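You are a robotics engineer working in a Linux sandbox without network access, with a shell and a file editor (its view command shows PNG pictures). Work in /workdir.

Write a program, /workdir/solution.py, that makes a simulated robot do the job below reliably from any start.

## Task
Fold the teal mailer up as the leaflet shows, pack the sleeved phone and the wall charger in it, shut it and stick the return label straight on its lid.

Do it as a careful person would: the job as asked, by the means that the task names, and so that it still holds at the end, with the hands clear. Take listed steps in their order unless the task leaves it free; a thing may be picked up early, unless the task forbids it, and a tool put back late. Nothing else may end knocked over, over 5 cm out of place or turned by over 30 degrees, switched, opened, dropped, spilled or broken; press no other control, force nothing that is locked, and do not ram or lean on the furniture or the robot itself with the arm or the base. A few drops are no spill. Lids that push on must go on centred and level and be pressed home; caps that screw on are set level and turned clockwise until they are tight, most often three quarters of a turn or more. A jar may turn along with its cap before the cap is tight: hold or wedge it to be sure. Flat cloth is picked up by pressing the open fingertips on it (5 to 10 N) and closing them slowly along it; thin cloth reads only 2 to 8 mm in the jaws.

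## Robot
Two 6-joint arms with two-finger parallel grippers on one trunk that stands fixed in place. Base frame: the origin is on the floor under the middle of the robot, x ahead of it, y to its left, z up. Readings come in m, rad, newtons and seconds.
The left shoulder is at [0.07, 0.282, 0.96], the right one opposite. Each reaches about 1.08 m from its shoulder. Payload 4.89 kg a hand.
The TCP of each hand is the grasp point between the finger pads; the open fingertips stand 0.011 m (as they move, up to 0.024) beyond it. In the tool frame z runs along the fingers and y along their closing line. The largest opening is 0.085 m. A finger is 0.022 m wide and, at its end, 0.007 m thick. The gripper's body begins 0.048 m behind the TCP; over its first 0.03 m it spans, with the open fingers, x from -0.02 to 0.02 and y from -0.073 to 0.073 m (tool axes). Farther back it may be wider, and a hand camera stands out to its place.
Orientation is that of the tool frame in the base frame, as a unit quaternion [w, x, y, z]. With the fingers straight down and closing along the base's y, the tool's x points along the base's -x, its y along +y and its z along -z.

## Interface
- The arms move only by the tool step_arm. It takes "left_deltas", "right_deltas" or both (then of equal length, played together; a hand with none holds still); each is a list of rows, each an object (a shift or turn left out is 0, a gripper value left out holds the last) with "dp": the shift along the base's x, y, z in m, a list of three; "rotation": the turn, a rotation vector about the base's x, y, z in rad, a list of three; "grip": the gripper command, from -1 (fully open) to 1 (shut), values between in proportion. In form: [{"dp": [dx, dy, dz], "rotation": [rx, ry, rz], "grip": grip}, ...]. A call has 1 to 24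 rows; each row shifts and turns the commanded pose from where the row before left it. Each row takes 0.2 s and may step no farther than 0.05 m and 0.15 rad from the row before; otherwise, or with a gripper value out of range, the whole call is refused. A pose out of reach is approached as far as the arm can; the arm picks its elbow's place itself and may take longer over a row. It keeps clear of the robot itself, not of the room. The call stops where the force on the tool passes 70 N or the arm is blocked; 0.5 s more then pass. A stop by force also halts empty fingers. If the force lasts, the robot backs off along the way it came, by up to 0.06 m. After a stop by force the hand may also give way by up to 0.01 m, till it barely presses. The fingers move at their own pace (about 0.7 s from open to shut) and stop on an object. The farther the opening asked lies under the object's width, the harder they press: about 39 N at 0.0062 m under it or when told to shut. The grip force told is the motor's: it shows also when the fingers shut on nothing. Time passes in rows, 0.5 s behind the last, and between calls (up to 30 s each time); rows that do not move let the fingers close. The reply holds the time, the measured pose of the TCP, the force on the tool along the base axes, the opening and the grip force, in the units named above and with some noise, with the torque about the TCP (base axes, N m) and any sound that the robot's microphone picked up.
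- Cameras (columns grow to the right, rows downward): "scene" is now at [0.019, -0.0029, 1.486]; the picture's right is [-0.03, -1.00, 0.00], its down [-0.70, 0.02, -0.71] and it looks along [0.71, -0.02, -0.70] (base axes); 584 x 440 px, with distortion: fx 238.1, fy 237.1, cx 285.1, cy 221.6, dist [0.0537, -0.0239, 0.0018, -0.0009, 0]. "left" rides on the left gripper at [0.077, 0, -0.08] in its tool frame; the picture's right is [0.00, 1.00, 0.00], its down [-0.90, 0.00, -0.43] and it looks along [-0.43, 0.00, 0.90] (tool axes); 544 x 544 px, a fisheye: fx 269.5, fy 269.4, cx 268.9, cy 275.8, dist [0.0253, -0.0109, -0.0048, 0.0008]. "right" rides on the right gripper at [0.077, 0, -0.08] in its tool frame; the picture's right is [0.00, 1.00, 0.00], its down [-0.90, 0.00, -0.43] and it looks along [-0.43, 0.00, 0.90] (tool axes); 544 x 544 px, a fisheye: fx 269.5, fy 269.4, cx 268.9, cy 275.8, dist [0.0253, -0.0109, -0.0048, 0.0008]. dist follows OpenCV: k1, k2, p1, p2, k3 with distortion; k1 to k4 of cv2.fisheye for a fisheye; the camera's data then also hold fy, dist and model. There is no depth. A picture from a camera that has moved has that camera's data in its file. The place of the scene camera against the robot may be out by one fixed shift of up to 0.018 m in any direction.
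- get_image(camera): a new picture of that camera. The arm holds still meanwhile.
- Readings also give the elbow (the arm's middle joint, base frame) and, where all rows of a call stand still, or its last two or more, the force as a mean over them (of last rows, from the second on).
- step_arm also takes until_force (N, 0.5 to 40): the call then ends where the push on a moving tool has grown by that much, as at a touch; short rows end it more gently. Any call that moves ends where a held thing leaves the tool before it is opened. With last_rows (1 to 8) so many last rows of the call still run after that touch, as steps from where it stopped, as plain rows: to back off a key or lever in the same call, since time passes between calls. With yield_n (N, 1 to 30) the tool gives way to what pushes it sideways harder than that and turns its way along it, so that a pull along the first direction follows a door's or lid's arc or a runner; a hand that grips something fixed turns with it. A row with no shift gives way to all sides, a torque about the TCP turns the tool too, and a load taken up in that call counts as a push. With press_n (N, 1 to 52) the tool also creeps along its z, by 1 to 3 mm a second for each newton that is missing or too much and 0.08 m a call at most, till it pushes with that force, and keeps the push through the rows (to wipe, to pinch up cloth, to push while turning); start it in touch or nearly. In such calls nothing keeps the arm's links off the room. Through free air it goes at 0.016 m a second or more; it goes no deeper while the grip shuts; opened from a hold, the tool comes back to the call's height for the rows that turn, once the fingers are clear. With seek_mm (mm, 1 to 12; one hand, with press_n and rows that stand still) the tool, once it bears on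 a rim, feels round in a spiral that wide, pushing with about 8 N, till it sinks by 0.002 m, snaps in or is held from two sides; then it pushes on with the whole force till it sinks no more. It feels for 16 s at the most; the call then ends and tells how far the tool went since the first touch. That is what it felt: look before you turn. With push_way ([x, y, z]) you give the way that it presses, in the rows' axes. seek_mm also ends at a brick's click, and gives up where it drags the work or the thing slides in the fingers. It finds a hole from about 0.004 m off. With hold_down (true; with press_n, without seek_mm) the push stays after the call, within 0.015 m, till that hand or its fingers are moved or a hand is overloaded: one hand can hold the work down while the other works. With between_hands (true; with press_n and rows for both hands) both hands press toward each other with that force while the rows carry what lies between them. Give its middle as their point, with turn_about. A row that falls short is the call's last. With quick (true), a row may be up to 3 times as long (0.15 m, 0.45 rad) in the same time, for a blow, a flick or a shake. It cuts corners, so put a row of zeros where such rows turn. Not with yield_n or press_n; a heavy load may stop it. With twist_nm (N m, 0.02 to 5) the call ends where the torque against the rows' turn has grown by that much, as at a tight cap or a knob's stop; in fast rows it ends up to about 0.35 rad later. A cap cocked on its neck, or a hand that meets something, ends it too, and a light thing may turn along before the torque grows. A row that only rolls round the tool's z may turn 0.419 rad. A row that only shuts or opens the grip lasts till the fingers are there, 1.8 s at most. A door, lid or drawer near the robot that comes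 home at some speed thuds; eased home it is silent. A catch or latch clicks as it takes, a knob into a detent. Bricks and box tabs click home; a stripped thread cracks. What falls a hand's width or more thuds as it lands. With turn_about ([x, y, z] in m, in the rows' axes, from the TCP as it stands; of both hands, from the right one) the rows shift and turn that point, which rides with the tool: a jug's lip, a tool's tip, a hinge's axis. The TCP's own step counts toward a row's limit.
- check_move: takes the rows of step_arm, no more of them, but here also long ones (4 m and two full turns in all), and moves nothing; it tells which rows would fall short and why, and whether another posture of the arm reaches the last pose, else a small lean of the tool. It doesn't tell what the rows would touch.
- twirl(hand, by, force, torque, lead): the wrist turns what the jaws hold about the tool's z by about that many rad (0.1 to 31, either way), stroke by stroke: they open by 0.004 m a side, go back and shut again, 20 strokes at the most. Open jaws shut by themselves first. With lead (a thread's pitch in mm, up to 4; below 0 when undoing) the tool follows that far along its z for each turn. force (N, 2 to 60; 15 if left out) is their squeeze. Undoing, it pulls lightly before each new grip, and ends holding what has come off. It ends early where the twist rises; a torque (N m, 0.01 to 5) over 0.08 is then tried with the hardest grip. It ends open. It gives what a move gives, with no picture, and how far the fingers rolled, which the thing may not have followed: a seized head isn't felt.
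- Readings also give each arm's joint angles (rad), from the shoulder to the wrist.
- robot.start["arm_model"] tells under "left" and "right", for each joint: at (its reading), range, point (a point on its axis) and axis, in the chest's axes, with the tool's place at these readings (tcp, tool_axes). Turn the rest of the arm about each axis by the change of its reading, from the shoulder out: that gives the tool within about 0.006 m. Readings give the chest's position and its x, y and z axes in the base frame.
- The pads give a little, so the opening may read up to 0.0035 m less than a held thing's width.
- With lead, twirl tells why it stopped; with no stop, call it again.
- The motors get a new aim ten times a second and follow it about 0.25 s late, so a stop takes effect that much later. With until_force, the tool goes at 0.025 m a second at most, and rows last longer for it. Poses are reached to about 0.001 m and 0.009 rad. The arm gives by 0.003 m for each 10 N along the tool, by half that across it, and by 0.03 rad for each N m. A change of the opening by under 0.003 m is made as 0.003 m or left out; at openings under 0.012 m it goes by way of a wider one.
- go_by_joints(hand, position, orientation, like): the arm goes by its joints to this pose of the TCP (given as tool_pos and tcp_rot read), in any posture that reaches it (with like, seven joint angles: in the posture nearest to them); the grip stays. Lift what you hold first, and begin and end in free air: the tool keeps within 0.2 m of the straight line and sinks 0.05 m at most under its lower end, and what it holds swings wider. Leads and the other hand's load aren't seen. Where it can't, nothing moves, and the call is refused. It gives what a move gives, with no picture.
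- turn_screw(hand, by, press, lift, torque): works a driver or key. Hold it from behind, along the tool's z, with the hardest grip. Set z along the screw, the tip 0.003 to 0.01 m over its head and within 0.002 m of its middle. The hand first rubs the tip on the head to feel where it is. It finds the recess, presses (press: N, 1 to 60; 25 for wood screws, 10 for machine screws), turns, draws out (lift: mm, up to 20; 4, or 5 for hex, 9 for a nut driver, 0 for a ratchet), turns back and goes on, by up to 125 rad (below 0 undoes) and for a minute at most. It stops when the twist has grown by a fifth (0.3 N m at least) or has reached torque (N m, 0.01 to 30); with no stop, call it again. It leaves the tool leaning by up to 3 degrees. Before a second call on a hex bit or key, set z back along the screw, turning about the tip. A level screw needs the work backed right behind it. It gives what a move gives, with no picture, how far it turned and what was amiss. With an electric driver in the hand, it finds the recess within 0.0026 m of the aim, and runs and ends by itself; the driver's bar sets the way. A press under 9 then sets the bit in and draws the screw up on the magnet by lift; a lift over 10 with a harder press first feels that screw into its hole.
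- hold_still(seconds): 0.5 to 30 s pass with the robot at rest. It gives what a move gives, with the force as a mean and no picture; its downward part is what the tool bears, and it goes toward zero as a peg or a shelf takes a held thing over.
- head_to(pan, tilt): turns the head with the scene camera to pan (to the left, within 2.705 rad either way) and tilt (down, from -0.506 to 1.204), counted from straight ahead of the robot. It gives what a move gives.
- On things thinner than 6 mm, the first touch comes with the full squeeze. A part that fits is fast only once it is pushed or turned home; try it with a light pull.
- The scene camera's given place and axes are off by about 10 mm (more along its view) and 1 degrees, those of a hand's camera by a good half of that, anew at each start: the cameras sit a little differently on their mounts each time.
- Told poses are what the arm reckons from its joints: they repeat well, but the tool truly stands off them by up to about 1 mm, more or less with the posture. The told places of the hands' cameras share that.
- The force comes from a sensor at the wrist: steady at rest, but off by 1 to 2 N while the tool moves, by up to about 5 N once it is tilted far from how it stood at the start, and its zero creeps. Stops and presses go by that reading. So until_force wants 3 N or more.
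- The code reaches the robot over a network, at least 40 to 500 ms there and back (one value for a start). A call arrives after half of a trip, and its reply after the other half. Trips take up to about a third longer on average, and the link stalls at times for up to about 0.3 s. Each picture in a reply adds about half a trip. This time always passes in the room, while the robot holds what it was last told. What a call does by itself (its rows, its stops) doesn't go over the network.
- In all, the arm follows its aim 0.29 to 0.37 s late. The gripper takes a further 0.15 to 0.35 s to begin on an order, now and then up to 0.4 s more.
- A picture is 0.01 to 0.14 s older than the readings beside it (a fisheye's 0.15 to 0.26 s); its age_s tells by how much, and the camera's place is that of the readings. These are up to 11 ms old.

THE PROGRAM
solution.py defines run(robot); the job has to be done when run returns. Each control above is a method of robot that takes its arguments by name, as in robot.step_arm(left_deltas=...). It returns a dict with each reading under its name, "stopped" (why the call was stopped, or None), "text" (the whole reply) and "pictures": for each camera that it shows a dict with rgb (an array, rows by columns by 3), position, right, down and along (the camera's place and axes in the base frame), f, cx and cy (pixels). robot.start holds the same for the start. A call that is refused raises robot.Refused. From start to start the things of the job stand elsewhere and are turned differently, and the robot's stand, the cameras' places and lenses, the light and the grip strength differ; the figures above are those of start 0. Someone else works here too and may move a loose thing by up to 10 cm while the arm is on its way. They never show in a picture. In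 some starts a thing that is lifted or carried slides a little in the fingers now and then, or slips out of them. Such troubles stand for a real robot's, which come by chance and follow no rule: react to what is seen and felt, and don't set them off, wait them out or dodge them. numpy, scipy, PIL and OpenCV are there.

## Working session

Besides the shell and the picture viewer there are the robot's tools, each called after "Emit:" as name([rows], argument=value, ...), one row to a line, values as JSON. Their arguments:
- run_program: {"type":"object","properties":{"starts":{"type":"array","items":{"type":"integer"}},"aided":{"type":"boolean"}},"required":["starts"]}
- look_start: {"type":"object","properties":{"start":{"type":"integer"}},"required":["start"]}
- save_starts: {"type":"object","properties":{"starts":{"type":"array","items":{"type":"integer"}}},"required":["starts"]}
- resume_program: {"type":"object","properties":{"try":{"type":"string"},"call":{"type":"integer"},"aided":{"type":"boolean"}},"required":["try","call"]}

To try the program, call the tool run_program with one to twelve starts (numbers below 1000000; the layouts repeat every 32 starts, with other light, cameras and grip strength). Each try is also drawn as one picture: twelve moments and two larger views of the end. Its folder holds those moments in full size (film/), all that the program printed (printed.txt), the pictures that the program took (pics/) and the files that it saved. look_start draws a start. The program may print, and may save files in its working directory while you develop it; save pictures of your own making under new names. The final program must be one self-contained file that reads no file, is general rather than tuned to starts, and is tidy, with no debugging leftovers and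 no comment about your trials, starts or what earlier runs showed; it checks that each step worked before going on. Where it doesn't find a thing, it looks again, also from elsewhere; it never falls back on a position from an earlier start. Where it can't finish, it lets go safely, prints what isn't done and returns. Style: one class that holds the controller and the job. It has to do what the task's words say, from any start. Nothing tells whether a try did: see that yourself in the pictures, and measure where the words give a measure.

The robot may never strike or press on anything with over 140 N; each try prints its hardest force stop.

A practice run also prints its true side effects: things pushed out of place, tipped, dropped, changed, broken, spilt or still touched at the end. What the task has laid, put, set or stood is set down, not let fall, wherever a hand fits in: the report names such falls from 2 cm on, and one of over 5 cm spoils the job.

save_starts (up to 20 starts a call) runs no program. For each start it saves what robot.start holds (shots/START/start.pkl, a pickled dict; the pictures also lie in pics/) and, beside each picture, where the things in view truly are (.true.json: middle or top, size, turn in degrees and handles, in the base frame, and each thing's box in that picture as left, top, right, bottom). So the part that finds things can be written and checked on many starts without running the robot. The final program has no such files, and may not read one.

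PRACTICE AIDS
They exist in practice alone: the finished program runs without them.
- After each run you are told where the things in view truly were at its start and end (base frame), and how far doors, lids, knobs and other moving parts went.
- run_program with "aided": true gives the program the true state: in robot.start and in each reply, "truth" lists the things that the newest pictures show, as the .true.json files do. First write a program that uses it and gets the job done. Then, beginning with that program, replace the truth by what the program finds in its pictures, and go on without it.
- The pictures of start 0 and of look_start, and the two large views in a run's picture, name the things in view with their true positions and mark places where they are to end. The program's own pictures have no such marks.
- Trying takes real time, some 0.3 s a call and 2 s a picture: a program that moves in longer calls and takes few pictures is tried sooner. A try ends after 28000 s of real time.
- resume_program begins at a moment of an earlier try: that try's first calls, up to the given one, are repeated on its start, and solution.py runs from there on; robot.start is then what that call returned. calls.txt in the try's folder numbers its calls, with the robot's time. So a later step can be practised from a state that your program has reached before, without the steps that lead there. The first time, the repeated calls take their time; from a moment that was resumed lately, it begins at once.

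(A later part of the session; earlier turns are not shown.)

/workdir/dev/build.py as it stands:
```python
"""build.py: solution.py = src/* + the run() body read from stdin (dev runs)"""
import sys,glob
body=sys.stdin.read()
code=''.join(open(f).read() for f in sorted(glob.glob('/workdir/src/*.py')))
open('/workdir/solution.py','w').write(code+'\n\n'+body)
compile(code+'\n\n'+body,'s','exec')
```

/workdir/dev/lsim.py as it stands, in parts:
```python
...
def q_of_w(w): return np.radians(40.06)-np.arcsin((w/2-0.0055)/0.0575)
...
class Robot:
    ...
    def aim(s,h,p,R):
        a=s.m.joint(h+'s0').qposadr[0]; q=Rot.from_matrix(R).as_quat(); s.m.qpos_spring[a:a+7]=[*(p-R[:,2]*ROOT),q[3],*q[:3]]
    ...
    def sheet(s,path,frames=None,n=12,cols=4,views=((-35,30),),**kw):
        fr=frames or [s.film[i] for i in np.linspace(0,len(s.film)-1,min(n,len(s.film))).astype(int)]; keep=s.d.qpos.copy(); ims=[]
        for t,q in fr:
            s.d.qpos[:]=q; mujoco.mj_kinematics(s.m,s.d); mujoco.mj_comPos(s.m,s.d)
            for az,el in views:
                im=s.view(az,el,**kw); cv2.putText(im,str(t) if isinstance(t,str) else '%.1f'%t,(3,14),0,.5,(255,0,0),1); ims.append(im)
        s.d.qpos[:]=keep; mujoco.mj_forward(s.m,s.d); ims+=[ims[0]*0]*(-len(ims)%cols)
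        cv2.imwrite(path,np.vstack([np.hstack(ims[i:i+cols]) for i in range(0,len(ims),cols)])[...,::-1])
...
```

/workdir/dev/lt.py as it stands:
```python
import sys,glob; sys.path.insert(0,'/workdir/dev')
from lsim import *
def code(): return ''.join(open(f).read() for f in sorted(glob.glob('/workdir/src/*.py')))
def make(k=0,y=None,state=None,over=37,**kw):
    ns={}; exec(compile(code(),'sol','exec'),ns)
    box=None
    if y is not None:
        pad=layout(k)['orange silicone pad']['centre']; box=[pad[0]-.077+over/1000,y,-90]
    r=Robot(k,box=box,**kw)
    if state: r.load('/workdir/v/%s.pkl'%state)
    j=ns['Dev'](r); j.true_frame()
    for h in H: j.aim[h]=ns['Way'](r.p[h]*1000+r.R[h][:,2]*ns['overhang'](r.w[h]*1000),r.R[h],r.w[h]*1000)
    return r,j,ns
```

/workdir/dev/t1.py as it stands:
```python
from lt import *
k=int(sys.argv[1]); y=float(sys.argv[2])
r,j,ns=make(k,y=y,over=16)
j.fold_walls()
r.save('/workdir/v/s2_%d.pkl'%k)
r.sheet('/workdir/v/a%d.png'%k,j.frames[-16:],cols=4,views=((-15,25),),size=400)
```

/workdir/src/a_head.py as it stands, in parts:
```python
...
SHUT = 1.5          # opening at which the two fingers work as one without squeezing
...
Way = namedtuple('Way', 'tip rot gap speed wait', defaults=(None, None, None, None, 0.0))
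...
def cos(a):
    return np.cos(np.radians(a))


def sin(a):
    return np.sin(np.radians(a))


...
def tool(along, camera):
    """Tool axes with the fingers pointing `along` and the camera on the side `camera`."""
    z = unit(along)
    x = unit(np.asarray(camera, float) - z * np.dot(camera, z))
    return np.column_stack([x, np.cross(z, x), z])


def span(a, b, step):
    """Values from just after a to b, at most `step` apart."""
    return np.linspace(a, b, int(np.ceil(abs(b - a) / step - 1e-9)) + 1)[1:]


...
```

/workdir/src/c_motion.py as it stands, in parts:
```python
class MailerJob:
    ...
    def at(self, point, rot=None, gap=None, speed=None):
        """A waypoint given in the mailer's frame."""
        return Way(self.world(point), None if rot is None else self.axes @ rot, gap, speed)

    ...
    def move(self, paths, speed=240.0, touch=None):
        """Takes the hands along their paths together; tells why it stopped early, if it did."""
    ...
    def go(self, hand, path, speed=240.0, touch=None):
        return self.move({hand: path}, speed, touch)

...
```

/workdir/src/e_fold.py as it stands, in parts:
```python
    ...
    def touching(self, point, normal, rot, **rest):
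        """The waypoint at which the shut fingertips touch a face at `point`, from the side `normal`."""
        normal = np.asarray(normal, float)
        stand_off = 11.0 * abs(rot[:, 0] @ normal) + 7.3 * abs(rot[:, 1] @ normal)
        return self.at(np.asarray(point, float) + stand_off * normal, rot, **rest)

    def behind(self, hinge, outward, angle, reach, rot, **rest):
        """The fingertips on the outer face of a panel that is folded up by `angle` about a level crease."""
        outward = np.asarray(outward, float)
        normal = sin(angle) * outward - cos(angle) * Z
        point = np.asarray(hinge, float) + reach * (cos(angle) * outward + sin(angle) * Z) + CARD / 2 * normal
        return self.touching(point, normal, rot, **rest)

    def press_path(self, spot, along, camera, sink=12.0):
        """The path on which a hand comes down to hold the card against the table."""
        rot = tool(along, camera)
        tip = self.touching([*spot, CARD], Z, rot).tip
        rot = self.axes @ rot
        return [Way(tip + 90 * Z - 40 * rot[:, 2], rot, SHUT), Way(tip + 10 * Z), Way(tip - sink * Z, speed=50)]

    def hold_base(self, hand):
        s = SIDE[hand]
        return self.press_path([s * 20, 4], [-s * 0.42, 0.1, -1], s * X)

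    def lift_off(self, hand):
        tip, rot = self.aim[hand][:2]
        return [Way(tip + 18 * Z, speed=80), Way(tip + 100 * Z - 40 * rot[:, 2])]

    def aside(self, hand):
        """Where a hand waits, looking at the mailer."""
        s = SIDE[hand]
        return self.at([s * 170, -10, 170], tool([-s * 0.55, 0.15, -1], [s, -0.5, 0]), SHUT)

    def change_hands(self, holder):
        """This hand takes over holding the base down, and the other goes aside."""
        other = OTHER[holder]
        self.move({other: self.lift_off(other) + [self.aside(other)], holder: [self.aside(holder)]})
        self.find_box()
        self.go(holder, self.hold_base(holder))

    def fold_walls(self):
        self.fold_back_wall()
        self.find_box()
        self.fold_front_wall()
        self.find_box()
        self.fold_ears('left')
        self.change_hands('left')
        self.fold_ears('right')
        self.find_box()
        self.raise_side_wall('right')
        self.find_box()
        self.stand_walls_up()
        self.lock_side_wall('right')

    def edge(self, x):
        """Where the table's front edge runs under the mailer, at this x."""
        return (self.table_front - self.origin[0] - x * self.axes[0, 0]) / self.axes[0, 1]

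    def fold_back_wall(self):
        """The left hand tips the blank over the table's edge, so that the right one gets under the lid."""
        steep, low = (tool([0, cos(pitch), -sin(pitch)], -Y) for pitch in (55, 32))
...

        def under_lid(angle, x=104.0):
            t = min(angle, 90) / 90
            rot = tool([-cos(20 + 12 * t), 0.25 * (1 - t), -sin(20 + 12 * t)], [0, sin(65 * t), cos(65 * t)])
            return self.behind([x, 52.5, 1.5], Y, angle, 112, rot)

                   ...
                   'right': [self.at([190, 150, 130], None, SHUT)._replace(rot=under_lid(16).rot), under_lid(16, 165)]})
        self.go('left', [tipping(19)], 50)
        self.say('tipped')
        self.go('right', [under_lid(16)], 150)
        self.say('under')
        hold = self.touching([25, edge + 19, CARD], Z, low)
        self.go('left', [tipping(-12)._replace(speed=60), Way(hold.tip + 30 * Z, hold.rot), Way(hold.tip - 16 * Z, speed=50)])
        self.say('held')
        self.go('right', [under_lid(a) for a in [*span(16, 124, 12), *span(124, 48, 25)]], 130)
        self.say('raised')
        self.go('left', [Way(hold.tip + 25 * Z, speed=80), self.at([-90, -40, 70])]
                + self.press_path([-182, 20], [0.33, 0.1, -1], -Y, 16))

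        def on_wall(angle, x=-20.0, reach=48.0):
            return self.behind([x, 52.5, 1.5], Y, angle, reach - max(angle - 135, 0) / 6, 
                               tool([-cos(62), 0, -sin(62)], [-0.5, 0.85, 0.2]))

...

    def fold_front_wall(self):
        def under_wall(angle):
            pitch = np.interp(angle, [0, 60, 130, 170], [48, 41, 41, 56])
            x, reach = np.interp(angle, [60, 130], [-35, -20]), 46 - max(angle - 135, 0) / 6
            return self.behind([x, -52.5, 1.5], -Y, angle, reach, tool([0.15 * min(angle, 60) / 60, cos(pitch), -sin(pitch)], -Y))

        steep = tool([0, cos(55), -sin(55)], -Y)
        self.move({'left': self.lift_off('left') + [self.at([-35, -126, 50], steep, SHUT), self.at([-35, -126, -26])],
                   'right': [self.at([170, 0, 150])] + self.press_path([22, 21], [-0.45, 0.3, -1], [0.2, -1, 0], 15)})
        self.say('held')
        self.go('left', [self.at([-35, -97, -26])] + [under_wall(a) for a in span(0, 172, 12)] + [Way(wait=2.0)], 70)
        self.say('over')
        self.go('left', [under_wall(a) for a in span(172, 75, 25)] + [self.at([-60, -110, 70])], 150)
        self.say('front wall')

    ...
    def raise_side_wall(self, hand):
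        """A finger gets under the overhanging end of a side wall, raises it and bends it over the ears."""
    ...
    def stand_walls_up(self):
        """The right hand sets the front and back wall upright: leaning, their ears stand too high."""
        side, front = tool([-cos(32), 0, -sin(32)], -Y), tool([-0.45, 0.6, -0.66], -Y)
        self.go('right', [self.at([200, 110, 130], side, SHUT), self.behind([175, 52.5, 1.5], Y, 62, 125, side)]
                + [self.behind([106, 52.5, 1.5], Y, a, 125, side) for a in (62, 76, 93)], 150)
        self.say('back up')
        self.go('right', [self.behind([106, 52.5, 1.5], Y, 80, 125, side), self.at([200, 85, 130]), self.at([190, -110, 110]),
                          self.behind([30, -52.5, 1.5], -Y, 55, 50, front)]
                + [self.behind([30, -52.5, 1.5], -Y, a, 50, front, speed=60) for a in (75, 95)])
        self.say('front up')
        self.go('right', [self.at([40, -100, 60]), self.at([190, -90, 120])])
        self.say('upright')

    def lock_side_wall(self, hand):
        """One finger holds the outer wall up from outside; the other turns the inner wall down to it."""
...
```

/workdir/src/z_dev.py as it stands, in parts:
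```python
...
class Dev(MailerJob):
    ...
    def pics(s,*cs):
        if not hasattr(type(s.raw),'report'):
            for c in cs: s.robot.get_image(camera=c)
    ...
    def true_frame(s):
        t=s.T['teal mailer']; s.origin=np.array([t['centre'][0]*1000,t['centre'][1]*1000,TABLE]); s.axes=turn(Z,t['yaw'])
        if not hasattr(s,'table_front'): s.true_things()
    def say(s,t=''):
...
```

```bash
cd /workdir && python3 - <<'EOF'
p='src/e_fold.py'; t=open(p).read()
t=t.replace("""        def under_lid(angle, x=104.0):
            t = min(angle, 90) / 90
            rot = tool([-cos(20 + 12 * t), 0.25 * (1 - t), -sin(20 + 12 * t)], [0, sin(65 * t), cos(65 * t)])""",
"""        def under_lid(angle, x=104.0, roll=-90.0):
            t = min(angle, 90) / 90
            rot = tool([-cos(20 + 12 * t), 0.25 * (1 - t), -sin(20 + 12 * t)], [0, sin(roll * t), cos(roll * t)])""")
a=t.index("        self.go('right', [under_lid(a) for a in [*span(16, 124"); b=t.index('    def fold_front_wall(')
t=t[:a]+'''        self.go('right', [under_lid(a) for a in [*span(16, 136, 12), *span(136, 55, 27)]], 130)
        self.say('raised')

        def on_wall(angle, x=-20.0, reach=48.0):
            rot = tool([-cos(62), 0, -sin(62)], [-0.5, 0.85, 0.2])
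            return self.behind([x, 52.5, 1.5], Y, angle, reach - max(angle - 135, 0) / 6, rot)

        onto = [under_lid(a, 100, 70) for a in span(30, 128, 20)] + [on_wall(126, 92, 112), on_wall(126, 20, 100), on_wall(126)]
        self.move({'left': [Way(hold.tip + 25 * Z, speed=80), self.at([-90, -40, 70])]
                   + self.press_path([-182, 20], [0.33, 0.1, -1], -Y, 16),
                   'right': [under_lid(45, 165), under_lid(45, 165, 70)]})
        self.say('held')
        self.go('right', onto, 130)
        self.say('on wall')
        self.go('right', [on_wall(a) for a in span(126, 172, 8)] + [Way(wait=2.0)], 50)
        self.say('over')
        self.go('right', [on_wall(a) for a in span(172, 126, 16)] + onto[:0:-1] + [under_lid(70, 170, 70)], 150)
        self.say('back wall')

'''+t[b:]
t=t.replace("self.press_path([22, 21], [-0.45, 0.3, -1], [0.2, -1, 0], 15)","self.press_path([22, 24], [-0.45, 0.17, -1], [0.2, -1, 0], 15)")
open(p,'w').write(t)
EOF
cd dev && time python3 t1.py 0 -0.15
```

```text
  5.3 #2 tipped:  box(-0 -1 y0 t16) l(-20 -87 -15)F(0 0 0)w1 r(165 163 21)F(0 0 0)w1
        l.pad-F:0
  6.5 #3 under:  box(-0 -1 y0 t16) l(-20 -87 -15)F(0 0 0)w1 r(104 163 21)F(0 0 0)w1
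        l.pad-F:0
  9.5 #4 held: B=10 Lid=3 rW=10 box(-0 -0 y0 t4) l(25 4 12)F(-0 -7 19)w1 r(105 164 19)F(0 0 -2)w2
        l.pad-F:0 r.fol-rW:2 l.pad-base:5
 15.7 #6 raised: B=64 Lid=2 rW=5 box(-0 1 y0 t0) l(25 7 11)F(-0 -2 16)w1 r(104 126 86)F(0 0 0)w1
        l.pad-base:5 r.fol-rW:2 r.pad-rW:3
 20.3 #7 held: B=60 Lid=1 lT=-1 lI=1 box(-0 -0 y0 t0) l(-181 20 4)F(-3 -0 24)w1 r(165 138 74)F(0 0 0)w2
        l.pad-base:4 l.pad-lI:24
 25.3 #8 on wall: B=56 rW=4 box(1 -3 y-1 t0) l(-178 21 4)F(-0 0 23)w1 r(-20 34 48)F(0 0 0)w1
        l.pad-lI:29 r.fol-rW:1 r.pad-rW:1
 29.1 #9 over:  box(1 -3 y-1 t0) l(-177 21 4)F(-0 -0 27)w1 r(-20 12 15)F(0 0 0)w1
        l.pad-lI:27
 34.3 #10 back wall: B=54 rW=1 box(1 -4 y-1 t0) l(-177 21 4)F(-0 -0 27)w1 r(170 104 102)F(0 0 0)w2
        l.pad-lI:27 r.fol-rW:0
 41.3 #12 held: Lid=0 box(-2 -0 y-0 t0) l(-35 -126 -26)F(0 0 0)w1 r(21 24 6)F(5 -1 25)w1
        l.pad-lI:27 r.pad-base:26
 48.3 #14 over: F=158 B=53 lFE=-22 lI=0 rFE=-22 box(-2 1 y-0 t0) l(-21 -14 19)F(-1 -3 9)w1 r(17 26 6)F(1 0 23)w1
        r.pad-base:25 l.fol-F:4 l.pad-F:11
 50.1 #15 front wall: F=93 lFE=-4 rFE=-4 box(-3 1 y-0 t0) l(-60 -110 70)F(0 0 0)w2 r(17 26 6)F(1 0 23)w1
        r.pad-base:23 l.pad-F:10
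 59.3 #17 over: B=60 lBE=144 lT=0 box(0 -0 y0 t0) l(-57 31 24)F(-1 -0 0)w1 r(19 25 6)F(0 -0 23)w1
        r.pad-base:23 l.fol-lBE:2 l.pad-lBE:2
 67.3 #19 over: F=81 lFE=156 lBE=84 box(0 0 y-0 t0) l(-56 -30 24)F(-1 1 0)w1 r(19 25 6)F(0 0 23)w1
        r.pad-base:23 l.pad-lBE:1 l.fol-lFE:1 l.pad-lFE:6
 68.9 #20 ears: F=80 lFE=92 rFE=-3 box(0 0 y-0 t0) l(-150 -20 50)F(0 0 0)w2 r(19 25 6)F(0 0 23)w1
        r.pad-base:23 l.pad-lFE:1
 83.5 #24 over: rBE=145 rW=0 box(0 -0 y-0 t0) l(-16 4 6)F(-1 -0 19)w1 r(57 31 24)F(2 -0 0)w1
        r.pad-base:23 l.pad-base:20 r.fol-rBE:2 r.pad-rBE:2
 91.5 #26 over: F=81 lBE=83 rFE=155 rBE=84 box(0 -0 y-0 t0) l(-16 5 6)F(-0 -0 19)w1 r(56 -30 24)F(1 1 0)w1
        l.pad-base:19 r.pad-rBE:1 r.fol-rFE:1 r.pad-rFE:4
 93.1 #27 ears: F=80 rFE=92 box(0 -0 y-0 t0) l(-16 5 6)F(-0 -0 19)w1 r(150 -20 50)F(0 0 0)w2
        l.pad-base:19 r.pad-rFE:1
 95.3 #28 ready:  box(0 0 y0 t0) l(-16 5 6)F(-0 -0 18)w1 r(235 -44 -24)F(0 0 0)w1
        l.pad-base:19
 99.9 #29 up: rBE=86 rO=83 rT=6 rI=6 box(-0 0 y0 t0) l(-16 5 6)F(-0 -0 18)w1 r(100 -8 102)F(1 -0 -1)w1
        l.pad-base:18 r.fol-rI:2 r.pad-rI:1
104.7 #30 over: lFE=91 rBE=96 rO=90 rT=63 rI=50 box(-0 0 y0 t0) l(-16 5 6)F(-0 -0 18)w1 r(42 -7 54)F(-1 0 5)w1
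        l.pad-base:18 r.pad-rI:7
106.9 #31 raised: B=59 rBE=85 rO=43 rT=27 rI=18 box(-0 0 y0 t0) l(-16 5 6)F(-0 -0 18)w1 r(190 -20 130)F(0 0 0)w2
        l.pad-base:18 r.pad-rI:4
110.3 #32 back up: B=76 Lid=4 rBE=84 rI=17 rW=43 box(-4 1 y4 t0) l(-19 4 6)F(-3 -0 20)w1 r(108 60 125)F(3 1 -1)w1
        l.pad-base:23 r.pad-rW:12
114.9 #33 front up: F=89 B=60 Lid=1 rW=12 box(-4 1 y4 t0) l(-16 4 6)F(-1 -0 19)w1 r(30 -59 52)F(-0 -1 -0)w1
        l.pad-base:20 r.pad-rW:3 r.pad-F:1
116.5 #34 upright:  box(-4 1 y4 t0) l(-16 4 6)F(-1 -0 19)w1 r(190 -90 120)F(0 0 0)w2
        l.pad-base:19 r.pad-F:1
118.7 #35 straddle:  box(-4 1 y4 t0) l(-16 5 6)F(-0 -0 19)w1 r(104 -3 70)F(0 0 0)w85
        l.pad-base:19
120.1 #36 raised: F=88 rBE=86 rO=84 box(-4 1 y4 t0) l(-16 5 6)F(-0 -0 19)w1 r(69 -3 80)F(3 -1 0)w85
        l.pad-base:19 r.pad-rO:3
122.7 #37 half: B=67 rFE=100 rBE=126 rO=91 rT=18 rI=94 box(-7 2 y3 t0) l(-18 5 6)F(-2 0 19)w1 r(59 -4 49)F(-5 -3 21)w45
        l.pad-base:20 r.pad-rO:47 r.pad-rI:36 r.pad-rT:5
124.7 #38 down: B=63 Lid=0 rFE=89 rBE=89 rO=89 rT=61 rI=107 box(-7 2 y3 t0) l(-16 5 6)F(-1 0 19)w1 r(76 -2 26)F(-3 0 11)w18
        l.pad-base:19 r.pad-rO:33 r.pad-rI:70
   >> sound: a click
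126.7 #39 shut: B=59 rT=89 rI=91 box(-5 2 y2 t0) l(-15 5 6)F(1 1 18)w1 r(81 -2 21)F(-9 0 3)w9
        l.pad-base:19 r.pad-rO:23 r.pad-rI:35
128.9 #41 locked: B=58 rT=88 rI=90 rW=11 box(-5 2 y2 t0) l(-15 5 6)F(0 0 18)w1 r(86 -32 126)F(0 0 0)w30
        l.pad-base:18 r.pad-rO:22 r.pad-rI:35
real	0m19.652s
user	0m19.738s
sys	0m0.064s
```

```bash
cd /workdir/dev && cat > q.py <<'EOF'
from lt import *
r,j,ns=make(0,y=-.15,over=16); r.film_dt=0.4
say=j.say
def s2(t):
    say(t)
    if t=='on wall':
        fr=[f for f in r.film if 19.9<f[0]<24.8]
        r.sheet('/workdir/v/a.png',fr[:12],cols=4,views=((-60,35),),size=400); raise SystemExit
j.say=s2
j.fold_walls()
EOF
python3 q.py >/dev/null
```

```text
(no output)
```

View /workdir/v/a.png

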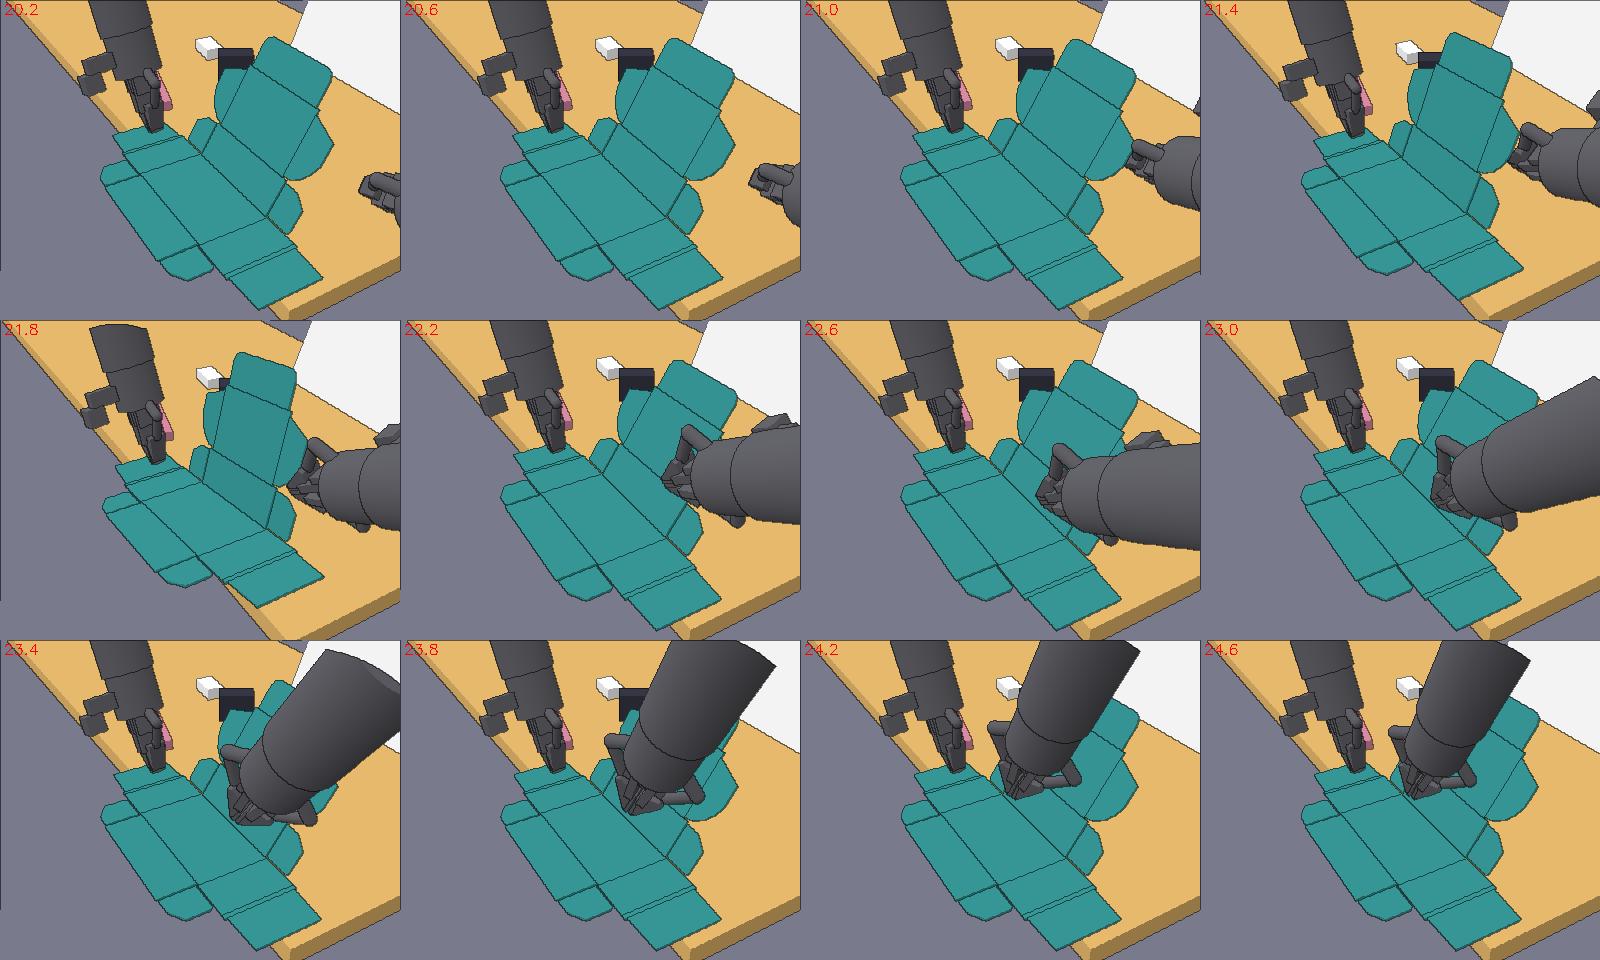

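```bash
cd /workdir && python3 - <<'EOF'
p='src/e_fold.py'; t=open(p).read()
t=t.replace("def under_lid(angle, x=104.0, roll=-90.0):","def under_lid(angle, x=104.0, roll=-90.0, reach=112.0):").replace("return self.behind([x, 52.5, 1.5], Y, angle, 112, rot)","return self.behind([x, 52.5, 1.5], Y, angle, reach, rot)")
t=t.replace("onto = [under_lid(a, 100, 70) for a in span(30, 128, 20)] + [on_wall(126, 92, 112), on_wall(126, 20, 100), on_wall(126)]",
"""onto = [under_lid(a, 92, 70, 175 - 0.65 * a) for a in span(30, 124, 19)]
        onto += [on_wall(124, 75, 94), on_wall(126, 20, 80), on_wall(126)]""")
t=t.replace("[under_lid(45, 165), under_lid(45, 165, 70)]","[under_lid(45, 165), under_lid(45, 165, 70, 143)]").replace("[under_lid(70, 170, 70)], 150","[under_lid(68, 170, 70, 130)], 150")
open(p,'w').write(t)
EOF
cd dev && time python3 t1.py 0 -0.15
```

```text
  5.3 #2 tipped:  box(-0 -1 y0 t16) l(-20 -87 -15)F(0 0 0)w1 r(165 163 21)F(0 0 0)w1
        l.pad-F:0
  6.5 #3 under:  box(-0 -1 y0 t16) l(-20 -87 -15)F(0 0 0)w1 r(104 163 21)F(0 0 0)w1
        l.pad-F:0
  9.5 #4 held: B=10 Lid=3 rW=10 box(-0 -0 y0 t4) l(25 4 12)F(-0 -7 19)w1 r(105 164 19)F(0 0 -2)w2
        l.pad-F:0 r.fol-rW:2 l.pad-base:5
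 15.7 #6 raised: B=64 Lid=2 rW=5 box(-0 1 y0 t0) l(25 7 11)F(-0 -2 16)w1 r(104 126 86)F(0 0 0)w1
        l.pad-base:5 r.fol-rW:2 r.pad-rW:3
 20.3 #7 held: B=60 Lid=1 lT=-1 lI=1 box(-0 -0 y0 t0) l(-181 20 4)F(-3 -0 24)w1 r(165 160 96)F(0 0 0)w2
        l.pad-base:4 l.pad-lI:24
 25.1 #8 on wall: B=118 Lid=2 rW=4 box(-0 -6 y-2 t0) l(-178 21 4)F(-1 0 24)w1 r(-19 36 49)F(2 2 2)w1
        l.pad-lI:29 r.fol-rW:2 r.link-rW:4 r.pad-rW:2 r.pad-Lid:6 r.pad-B:4
 28.9 #9 over: B=163 lBE=-28 rBE=-28 box(-0 -6 y-2 t0) l(-177 21 4)F(-0 0 24)w1 r(-21 12 19)F(1 0 7)w1
        r.pad-B:7 l.pad-lI:28
 33.7 #10 back wall: B=92 Lid=1 lBE=-5 rBE=-5 box(-0 -11 y-3 t0) l(-177 21 4)F(0 0 23)w1 r(170 114 117)F(0 0 0)w2
        r.pad-B:6 l.pad-lI:28 r.pad-Lid:2 r.pad-rW:1 r.link-rW:0
 40.7 #12 held:  box(-2 -0 y0 t0) l(-35 -126 -26)F(0 0 0)w1 r(21 24 6)F(5 -1 25)w1
        l.pad-lI:27 r.pad-base:26
 47.7 #14 over: F=158 B=91 lFE=-22 lBE=-4 lT=0 rFE=-22 rBE=-4 box(-2 1 y-0 t0) l(-21 -14 19)F(-1 -3 9)w1 r(17 26 6)F(1 0 23)w1
        r.pad-base:25 l.fol-F:4 l.pad-F:11
 49.5 #15 front wall: F=93 lFE=-4 rFE=-4 box(-3 1 y-0 t0) l(-60 -110 70)F(0 0 0)w2 r(17 26 6)F(1 0 23)w1
        r.pad-base:23 l.pad-F:10
 58.7 #17 over: F=92 B=83 lBE=157 lI=0 rW=3 box(0 -0 y0 t0) l(-56 30 24)F(-1 -1 0)w1 r(19 24 6)F(0 -0 23)w1
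        r.pad-base:23 l.fol-lBE:1 l.pad-lBE:6 r.body-Lid:0
 66.7 #19 over: F=81 B=81 Lid=0 lFE=155 lBE=93 box(0 0 y-0 t0) l(-56 -30 24)F(-1 1 0)w1 r(19 24 6)F(0 0 23)w1
        r.pad-base:23 l.pad-lBE:1 l.fol-lFE:1 l.pad-lFE:6
 68.3 #20 ears: F=80 lFE=92 rFE=-3 box(0 0 y-0 t0) l(-150 -20 50)F(0 0 0)w2 r(19 24 6)F(0 0 23)w1
        r.pad-base:23 l.pad-lFE:1
 82.9 #24 over: B=83 rBE=157 box(0 0 y-0 t0) l(-16 4 6)F(-0 -0 19)w1 r(56 30 24)F(1 -1 -0)w1
        r.pad-base:23 l.pad-base:20 r.fol-rBE:1 l.drv-Lid:1 r.pad-rBE:3
 90.9 #26 over: F=81 B=81 lBE=92 rFE=156 rBE=93 rW=2 box(0 0 y-0 t0) l(-16 5 6)F(-0 -0 19)w1 r(56 -30 24)F(1 1 0)w1
        l.pad-base:19 r.pad-rBE:1 r.fol-rFE:1 r.pad-rFE:4
 92.5 #27 ears: F=80 rFE=93 box(0 0 y-0 t0) l(-16 5 6)F(-0 -0 18)w1 r(150 -20 50)F(0 0 0)w2
        l.pad-base:19 r.pad-rFE:1
 94.7 #28 ready: rFE=92 box(0 0 y0 t0) l(-16 4 6)F(-0 -0 18)w1 r(235 -44 -24)F(0 0 0)w1
        l.pad-base:18
 99.3 #29 up: lFE=91 rBE=92 rO=83 rT=6 rI=6 box(-0 0 y0 t0) l(-16 5 6)F(-0 -0 18)w1 r(100 -8 102)F(1 -0 -1)w1
        l.pad-base:18 r.fol-rI:2 r.pad-rI:1
104.1 #30 over: F=81 rFE=93 rO=90 rT=76 rI=37 box(-0 0 y0 t0) l(-16 5 6)F(-0 -0 18)w1 r(43 -8 53)F(-1 -0 3)w1
        l.pad-base:18 r.pad-rI:5
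106.3 #31 raised: rFE=92 rO=43 rT=35 rI=9 box(-0 0 y0 t0) l(-16 4 6)F(-0 -0 18)w1 r(190 -20 130)F(0 0 0)w2
        l.pad-base:18 r.pad-rI:3
109.7 #32 back up: B=84 Lid=3 rW=20 box(0 -1 y-1 t0) l(-16 3 6)F(0 -2 18)w1 r(107 62 126)F(1 3 -1)w1
        l.pad-base:19 r.fol-rW:2 l.drv-Lid:4 r.pad-rW:3
114.3 #33 front up: F=92 Lid=2 rW=5 box(0 -1 y-1 t0) l(-16 4 6)F(0 -0 18)w1 r(30 -61 51)F(0 -3 -0)w2
        l.pad-base:18 l.drv-Lid:4 r.pad-rW:3 r.fol-rW:0 r.pad-F:3
115.9 #34 upright: Lid=1 box(0 -1 y-1 t0) l(-16 4 6)F(0 -0 18)w1 r(190 -90 120)F(0 0 0)w2
        l.pad-base:18 r.pad-F:3 !! right trunk -0.01
118.1 #35 straddle: rW=4 box(0 -1 y-1 t0) l(-16 4 6)F(0 -0 18)w1 r(104 -3 70)F(0 0 0)w85
        l.pad-base:18
119.5 #36 raised: rO=87 box(-0 -1 y-1 t0) l(-16 4 6)F(-0 -0 18)w1 r(69 -3 80)F(3 0 0)w85
        l.pad-base:18 r.pad-rO:3
122.1 #37 half: rBE=91 rO=85 rT=64 rI=67 box(-4 -0 y-1 t0) l(-18 5 6)F(-3 0 19)w1 r(68 -3 40)F(0 0 3)w43
        l.pad-base:21 r.pad-rO:48 r.pad-rI:38
124.1 #38 down: F=91 rFE=90 rBE=89 rO=89 rT=76 rI=94 box(-4 -1 y-1 t0) l(-17 5 6)F(-1 0 19)w1 r(78 -2 21)F(-3 0 2)w17
        l.pad-base:19 r.pad-rO:5 r.pad-rI:3
   >> sound: a click
126.1 #39 shut: rT=90 rI=91 box(-3 -1 y-0 t0) l(-15 4 6)F(0 -0 18)w1 r(83 -2 20)F(-7 1 2)w9
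        l.pad-base:19 r.pad-rI:27 r.pad-rO:11
128.3 #41 locked: rBE=90 rO=90 rT=89 rI=90 box(-3 -1 y-0 t0) l(-15 4 6)F(0 -0 18)w1 r(86 -32 126)F(0 0 0)w30
        l.pad-base:18 r.pad-rO:9 r.pad-rI:20 l.drv-Lid:0
real	0m19.476s
user	0m19.545s
sys	0m0.068s
```

```bash
cd /workdir/dev && cat > clear.py <<'EOF'
"""static clearance checks in the local model"""
from lt import *
class Clear:
    def __init__(s,k=0,y=-.15,over=16):
        s.r,s.j,s.ns=make(k,y=y,over=over); m=s.r.m
        s.G={h:[i for i in range(m.ngeom) if m.geom(i).name.startswith(h+'_')] for h in H}
        s.C=[i for i in range(m.ngeom) if m.geom(i).name.startswith('c_')]
    def fold(s,**a):
        for n,v in a.items(): s.r.d.joint('j'+n).qpos[0]=np.radians(v)
    def put(s,h,w):
        r=s.r; gap=w.gap if w.gap is not None else 1.5; p=(w.tip-s.ns['overhang'](gap)*w.rot[:,2])/1000
        r.aim(h,p,w.rot); a=r.m.joint(h+'s0').qposadr[0]; r.d.qpos[a:a+7]=r.m.qpos_spring[a:a+7]; q=q_of_w(gap/1000)
        for f in 'ab':
            for i,c in((1,1),(2,-1),(3,1)): r.d.joint(f'{h}{f}{i}').qpos[0]=c*q
    def dist(s,A,B,skip=()):
        m,d=s.r.m,s.r.d; mujoco.mj_kinematics(m,d); best=(99,'','')
        for a in A:
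            for b in B:
                if m.geom(b).name[2:] in skip: continue
                x=mujoco.mj_geomDistance(m,d,a,b,.04,None)*1000
                if x<best[0] and x!=0: best=(round(x,1),m.geom(a).name,m.geom(b).name)
        return best
EOF
cat > q.py <<'EOF'
from clear import *
import itertools
c=Clear(); j=c.j; globals().update({a:c.ns[a] for a in('tool','cos','sin','X','Y','Z','Way')})
c.fold(F=92,B=91,lFE=92,lBE=92,rFE=92,rBE=92,lO=90,lT=90,lI=90)
c.put('right',j.at([68,-3,40],tool([0,sin(15),-cos(15)],-Y),43))
res=[]
for x,y,lx,ly,roll in itertools.product((-12,-20,-28),(0,5,10,15),(.1,.2,.3,.42),(0,.1,.2),(-60,-45,-30,0,30,45,60,90)):
    rot=tool([lx,ly,-1],[-cos(roll),-sin(roll),0]); c.put('left',j.touching([x,y,3],Z,rot))
    a=c.dist(c.G['left'],c.C,('base',)); b=c.dist(c.G['left'],c.G['right'])
    res.append((min(a[0],b[0]/1.5),x,y,lx,ly,roll,a,b))
for r in sorted(res,reverse=True)[:14]: print(r)
EOF
python3 q.py
```

```text
(8.3, -28, 10, 0.2, 0.2, 45, (8.3, 'left_outera', 'c_lI'), (14.6, 'left_body', 'right_drva'))
(8.3, -28, 5, 0.2, 0.2, 45, (8.3, 'left_outera', 'c_lI'), (13.6, 'left_body', 'right_drva'))
(7.8, -20, 10, 0.3, 0.2, 45, (7.8, 'left_outera', 'c_lI'), (17.7, 'left_body', 'right_drva'))
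(7.8, -20, 5, 0.3, 0.2, 45, (7.8, 'left_outera', 'c_lI'), (16.6, 'left_body', 'right_drva'))
(7.8, -20, 0, 0.3, 0.2, 45, (7.8, 'left_outera', 'c_lI'), (15.9, 'left_body', 'right_drva'))
(7.066666666666666, -12, 0, 0.3, 0.1, 45, (11.0, 'left_drva', 'c_Lid'), (10.6, 'left_body', 'right_drva'))
(7.0, -28, 0, 0.2, 0.1, 45, (7.0, 'left_outera', 'c_lI'), (15.1, 'left_body', 'right_drva'))
(6.8, -12, 10, 0.3, 0.2, 45, (8.9, 'left_drva', 'c_Lid'), (10.2, 'left_body', 'right_drva'))
(6.6, -28, 0, 0.2, 0.2, 45, (6.6, 'left_outerb', 'c_F'), (13.0, 'left_body', 'right_drva'))
(6.3, -20, 0, 0.3, 0.1, 45, (6.3, 'left_outera', 'c_lI'), (18.0, 'left_body', 'right_drva'))
(6.0, -12, 5, 0.3, 0.2, 45, (12.3, 'left_outerb', 'c_F'), (9.0, 'left_body', 'right_drva'))
(6.0, -12, 5, 0.3, 0.1, 45, (6.0, 'left_drva', 'c_Lid'), (10.7, 'left_drvb', 'right_outera'))
(6.0, -20, 5, 0.3, 0.1, 45, (6.0, 'left_drva', 'c_lW'), (16.1, 'left_drvb', 'right_outera'))
(5.9, -20, 5, 0.2, 0.1, 45, (5.9, 'left_drva', 'c_lW'), (9.2, 'left_body', 'right_drva'))
```

```bash
cd /workdir && python3 - <<'EOF'
p='src/e_fold.py'; t=open(p).read()
t=t.replace("return self.press_path([s * 20, 4], [-s * 0.42, 0.1, -1], s * X)","return self.press_path([s * 20, 5], [-s * 0.3, 0.19, -1], [s, -1, 0], 14)")
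t=t.replace("""        self.lock_side_wall('right')

""","""        self.lock_side_wall('right')
        self.bend_lid_back()
        self.change_hands('right')
        self.raise_side_wall('left')
        self.find_box()
        self.lock_side_wall('left')

""")
t=t.replace("tool([-0.45, 0.6, -0.66], -Y)","tool([-0.5, 0.42, -0.75], -Y)").replace("for a in (62, 76, 93)], 150)","for a in (62, 76, 90)], 150)").replace("for a in (75, 95)])","for a in (75, 93)])")
t+='''
    def bend_lid_back(self):
        """Bends the lid back, so that it leaves the hands room."""
        rot = tool([-0.55, 0.5, -0.67], -Y)

        def before_lid(angle):
            return self.behind([45, 52.5, 60], -Y, angle, 92, rot)

        self.go('right', [self.at([120, -10, 190], rot, SHUT)] + [before_lid(a) for a in span(55, 150, 16)] + [Way(wait=0.6)], 160)
        self.say('lid back')
        self.go('right', [before_lid(a) for a in span(150, 95, 28)])
        self.say('lid free')
'''
open(p,'w').write(t)
EOF
cd dev && time python3 t1.py 0 -0.15 | tail -62; cd ..; python3 dev/build.py <<'EOF'
def run(robot):
    j=Dev(robot); j.pics('scene'); j.true_frame(); j.table_front=630
    say=j.say
    def s2(t):
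        say(t)
        if t in('on wall','upright','down','shut','locked','lid free'): j.pics('left','right')
    j.say=s2
    j.fold_walls()
    j.move({'right':j.lift_off('right')+[j.aside('right')],'left':[j.aside('left')]}); j.pics('left','right','scene'); say('end')
EOF
```

```text
 58.7 #17 over: F=92 B=83 lBE=157 lI=0 rW=3 box(0 -0 y0 t0) l(-56 30 24)F(-1 -1 0)w1 r(19 24 6)F(0 -0 23)w1
        r.pad-base:23 l.fol-lBE:1 l.pad-lBE:6 r.body-Lid:0
 66.7 #19 over: F=81 B=81 Lid=0 lFE=155 lBE=93 box(0 0 y-0 t0) l(-56 -30 24)F(-1 1 0)w1 r(19 24 6)F(0 0 23)w1
        r.pad-base:23 l.pad-lBE:1 l.fol-lFE:1 l.pad-lFE:6
 68.3 #20 ears: F=80 lFE=92 rFE=-3 box(0 0 y-0 t0) l(-150 -20 50)F(0 0 0)w2 r(19 24 6)F(0 0 23)w1
        r.pad-base:23 l.pad-lFE:1
 82.9 #24 over: B=83 rBE=157 box(0 0 y-0 t0) l(-17 7 5)F(-1 -0 23)w1 r(56 30 24)F(1 -1 0)w1
        r.pad-base:23 l.pad-base:25 r.fol-rBE:1 r.pad-rBE:5 r.body-rW:0
 90.9 #26 over: F=81 B=81 lBE=92 rFE=156 rBE=93 rW=2 box(0 0 y-0 t0) l(-17 8 5)F(-0 -0 23)w1 r(56 -30 24)F(1 1 0)w1
        l.pad-base:23 r.pad-rBE:1 r.fol-rFE:1 r.pad-rFE:4
 92.5 #27 ears: F=80 rFE=92 box(0 0 y-0 t0) l(-17 8 5)F(-0 -0 23)w1 r(150 -20 50)F(0 0 0)w2
        l.pad-base:23 r.pad-rFE:1
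 94.7 #28 ready:  box(0 0 y0 t0) l(-17 7 5)F(-0 -0 23)w1 r(235 -44 -24)F(0 0 0)w1
        l.pad-base:23
 99.3 #29 up: lFE=91 rO=83 rT=6 rI=6 box(-0 0 y0 t0) l(-17 7 5)F(-0 -0 23)w1 r(100 -8 102)F(1 -0 -1)w1
        l.pad-base:23 r.fol-rI:2 r.pad-rI:1
104.1 #30 over: F=81 rFE=93 rBE=92 rO=90 rT=77 rI=36 box(-0 0 y0 t0) l(-17 7 5)F(-0 -0 23)w1 r(43 -8 53)F(-1 -0 3)w1
        l.pad-base:23 r.pad-rI:5
106.3 #31 raised: rFE=92 rO=43 rT=36 rI=9 box(-0 0 y0 t0) l(-17 7 5)F(-0 -0 23)w1 r(190 -20 130)F(0 0 0)w2
        l.pad-base:23 r.pad-rI:3
109.7 #32 back up: B=89 rI=8 box(0 -0 y-0 t0) l(-16 7 5)F(-0 -0 23)w1 r(106 65 126)F(0 0 -0)w1
        l.pad-base:23 r.fol-rW:0
113.9 #33 front up: F=90 rT=35 box(0 0 y0 t0) l(-16 7 5)F(-0 -0 23)w1 r(30 -63 51)F(0 -1 -1)w2
        l.pad-base:23 r.fol-rW:0 r.pad-F:1
115.5 #34 upright:  box(0 0 y0 t0) l(-16 7 5)F(-0 -0 23)w1 r(190 -90 120)F(0 0 0)w2
        l.pad-base:23 r.pad-F:1
117.7 #35 straddle:  box(0 0 y0 t0) l(-16 7 5)F(-0 -0 23)w1 r(104 -3 70)F(0 -0 -0)w85
        l.pad-base:23
119.1 #36 raised: rO=83 box(-0 0 y-0 t0) l(-16 7 5)F(-0 -0 23)w1 r(72 -3 79)F(7 -0 1)w85
        l.pad-base:23 r.pad-rO:7
121.7 #37 half: rBE=91 rO=76 rT=15 rI=101 box(-5 0 y-1 t0) l(-19 8 5)F(-3 0 24)w1 r(71 -3 42)F(3 -0 3)w56
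        l.pad-base:25 r.pad-rO:47 r.pad-rI:42 r.pad-rT:9
123.7 #38 down: rFE=88 rBE=88 rO=70 rT=20 rI=102 box(-5 0 y-0 t0) l(-18 8 5)F(-2 0 24)w1 r(77 -2 38)F(-5 -2 28)w55
        l.pad-base:24 r.pad-rO:7 r.pad-rT:8 r.pad-rI:40
125.7 #39 shut: rO=68 box(-3 0 y0 t0) l(-17 7 5)F(-0 0 23)w1 r(79 -1 35)F(-6 -0 23)w56
        l.pad-base:24 r.pad-rO:6 r.pad-rT:7 r.pad-rI:41
127.9 #41 locked: lO=26 rO=50 rT=10 rI=96 box(6 -11 y-5 t26) l(-7 -2 33)F(-7 -11 76)w2 r(74 -29 112)F(-9 9 -37)w56
        l.pad-base:56 r.pad-rO:8 r.pad-rT:19 r.pad-rI:54
131.9 #42 lid back: B=51 Lid=-2 lBE=91 lO=1 rO=40 rT=24 rI=52 box(5 -5 y-2 t0) l(-16 5 5)F(0 -2 24)w1 r(45 129 112)F(0 -0 1)w1
        l.pad-base:72 r.pad-rO:9 r.pad-rT:31 r.pad-rI:54 r.pad-Lid:1
132.9 #43 lid free: B=68 box(5 -5 y-2 t0) l(-16 5 5)F(0 -2 23)w1 r(45 50 153)F(0 0 0)w2
        l.pad-base:24 r.pad-Lid:0
141.5 #46 ready: F=89 lFE=90 rBE=87 box(-1 0 y0 t0) l(-235 -53 -24)F(0 0 0)w1 r(18 7 5)F(1 -1 24)w1
        l.pad-base:23 r.pad-base:25
146.1 #47 up: lO=84 lT=6 lI=6 box(-1 1 y-0 t0) l(-100 -8 102)F(-1 -0 -1)w1 r(17 7 5)F(1 -0 23)w1
        r.pad-base:24 l.fol-lI:2 l.pad-lI:1
150.9 #48 over: lBE=96 lO=90 lT=60 lI=53 rW=1 box(-0 1 y0 t0) l(-42 -7 54)F(1 0 5)w1 r(17 8 5)F(0 -0 23)w1
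        r.pad-base:23 l.pad-lI:6
153.1 #49 raised: lBE=93 lO=43 lT=26 lI=20 box(-0 1 y0 t0) l(-190 -20 130)F(0 0 0)w2 r(17 8 5)F(0 -0 23)w1
        r.pad-base:23 l.pad-lI:4
155.3 #50 straddle: Lid=-1 lI=19 box(-0 0 y-0 t0) l(-104 -3 70)F(-0 -0 -0)w85 r(17 7 5)F(0 -0 23)w1
        r.pad-base:23 l.pad-lO:0
156.7 #51 raised: F=88 B=69 lO=88 box(0 -0 y0 t0) l(-69 -3 80)F(-3 -0 0)w85 r(17 7 5)F(0 -0 23)w1
        r.pad-base:23 l.pad-lO:3
159.3 #52 half: B=75 lBE=140 lT=8 lI=103 rFE=87 rT=25 rI=51 box(3 0 y0 t1) l(-60 -3 46)F(6 -0 11)w54 r(19 7 5)F(1 -0 23)w1
        r.pad-base:25 l.pad-lO:47 l.pad-lI:44 l.pad-lT:4
161.3 #53 down: B=70 lBE=134 lO=85 lT=9 box(1 0 y-0 t0) l(-65 -1 42)F(13 -2 36)w54 r(17 7 5)F(-0 -0 23)w1
        r.pad-base:23 l.pad-lO:9 l.pad-lT:5 l.pad-lI:42
163.3 #54 shut: B=66 lBE=127 lO=79 lT=10 box(-1 0 y-1 t0) l(-72 -0 37)F(11 -0 27)w55 r(15 7 5)F(-2 -0 22)w1
        r.pad-base:24 l.pad-lO:9 l.pad-lT:6 l.pad-lI:43
165.5 #56 locked: B=71 lBE=84 lO=50 lT=9 lI=100 box(-10 -11 y5 t28) l(-75 -28 113)F(8 9 -37)w56 r(7 -2 32)F(7 -12 71)w2
        r.pad-base:46 l.pad-lO:8 l.pad-lT:15 l.pad-lI:54
real	0m26.666s
user	0m26.579s
sys	0m0.101s
```

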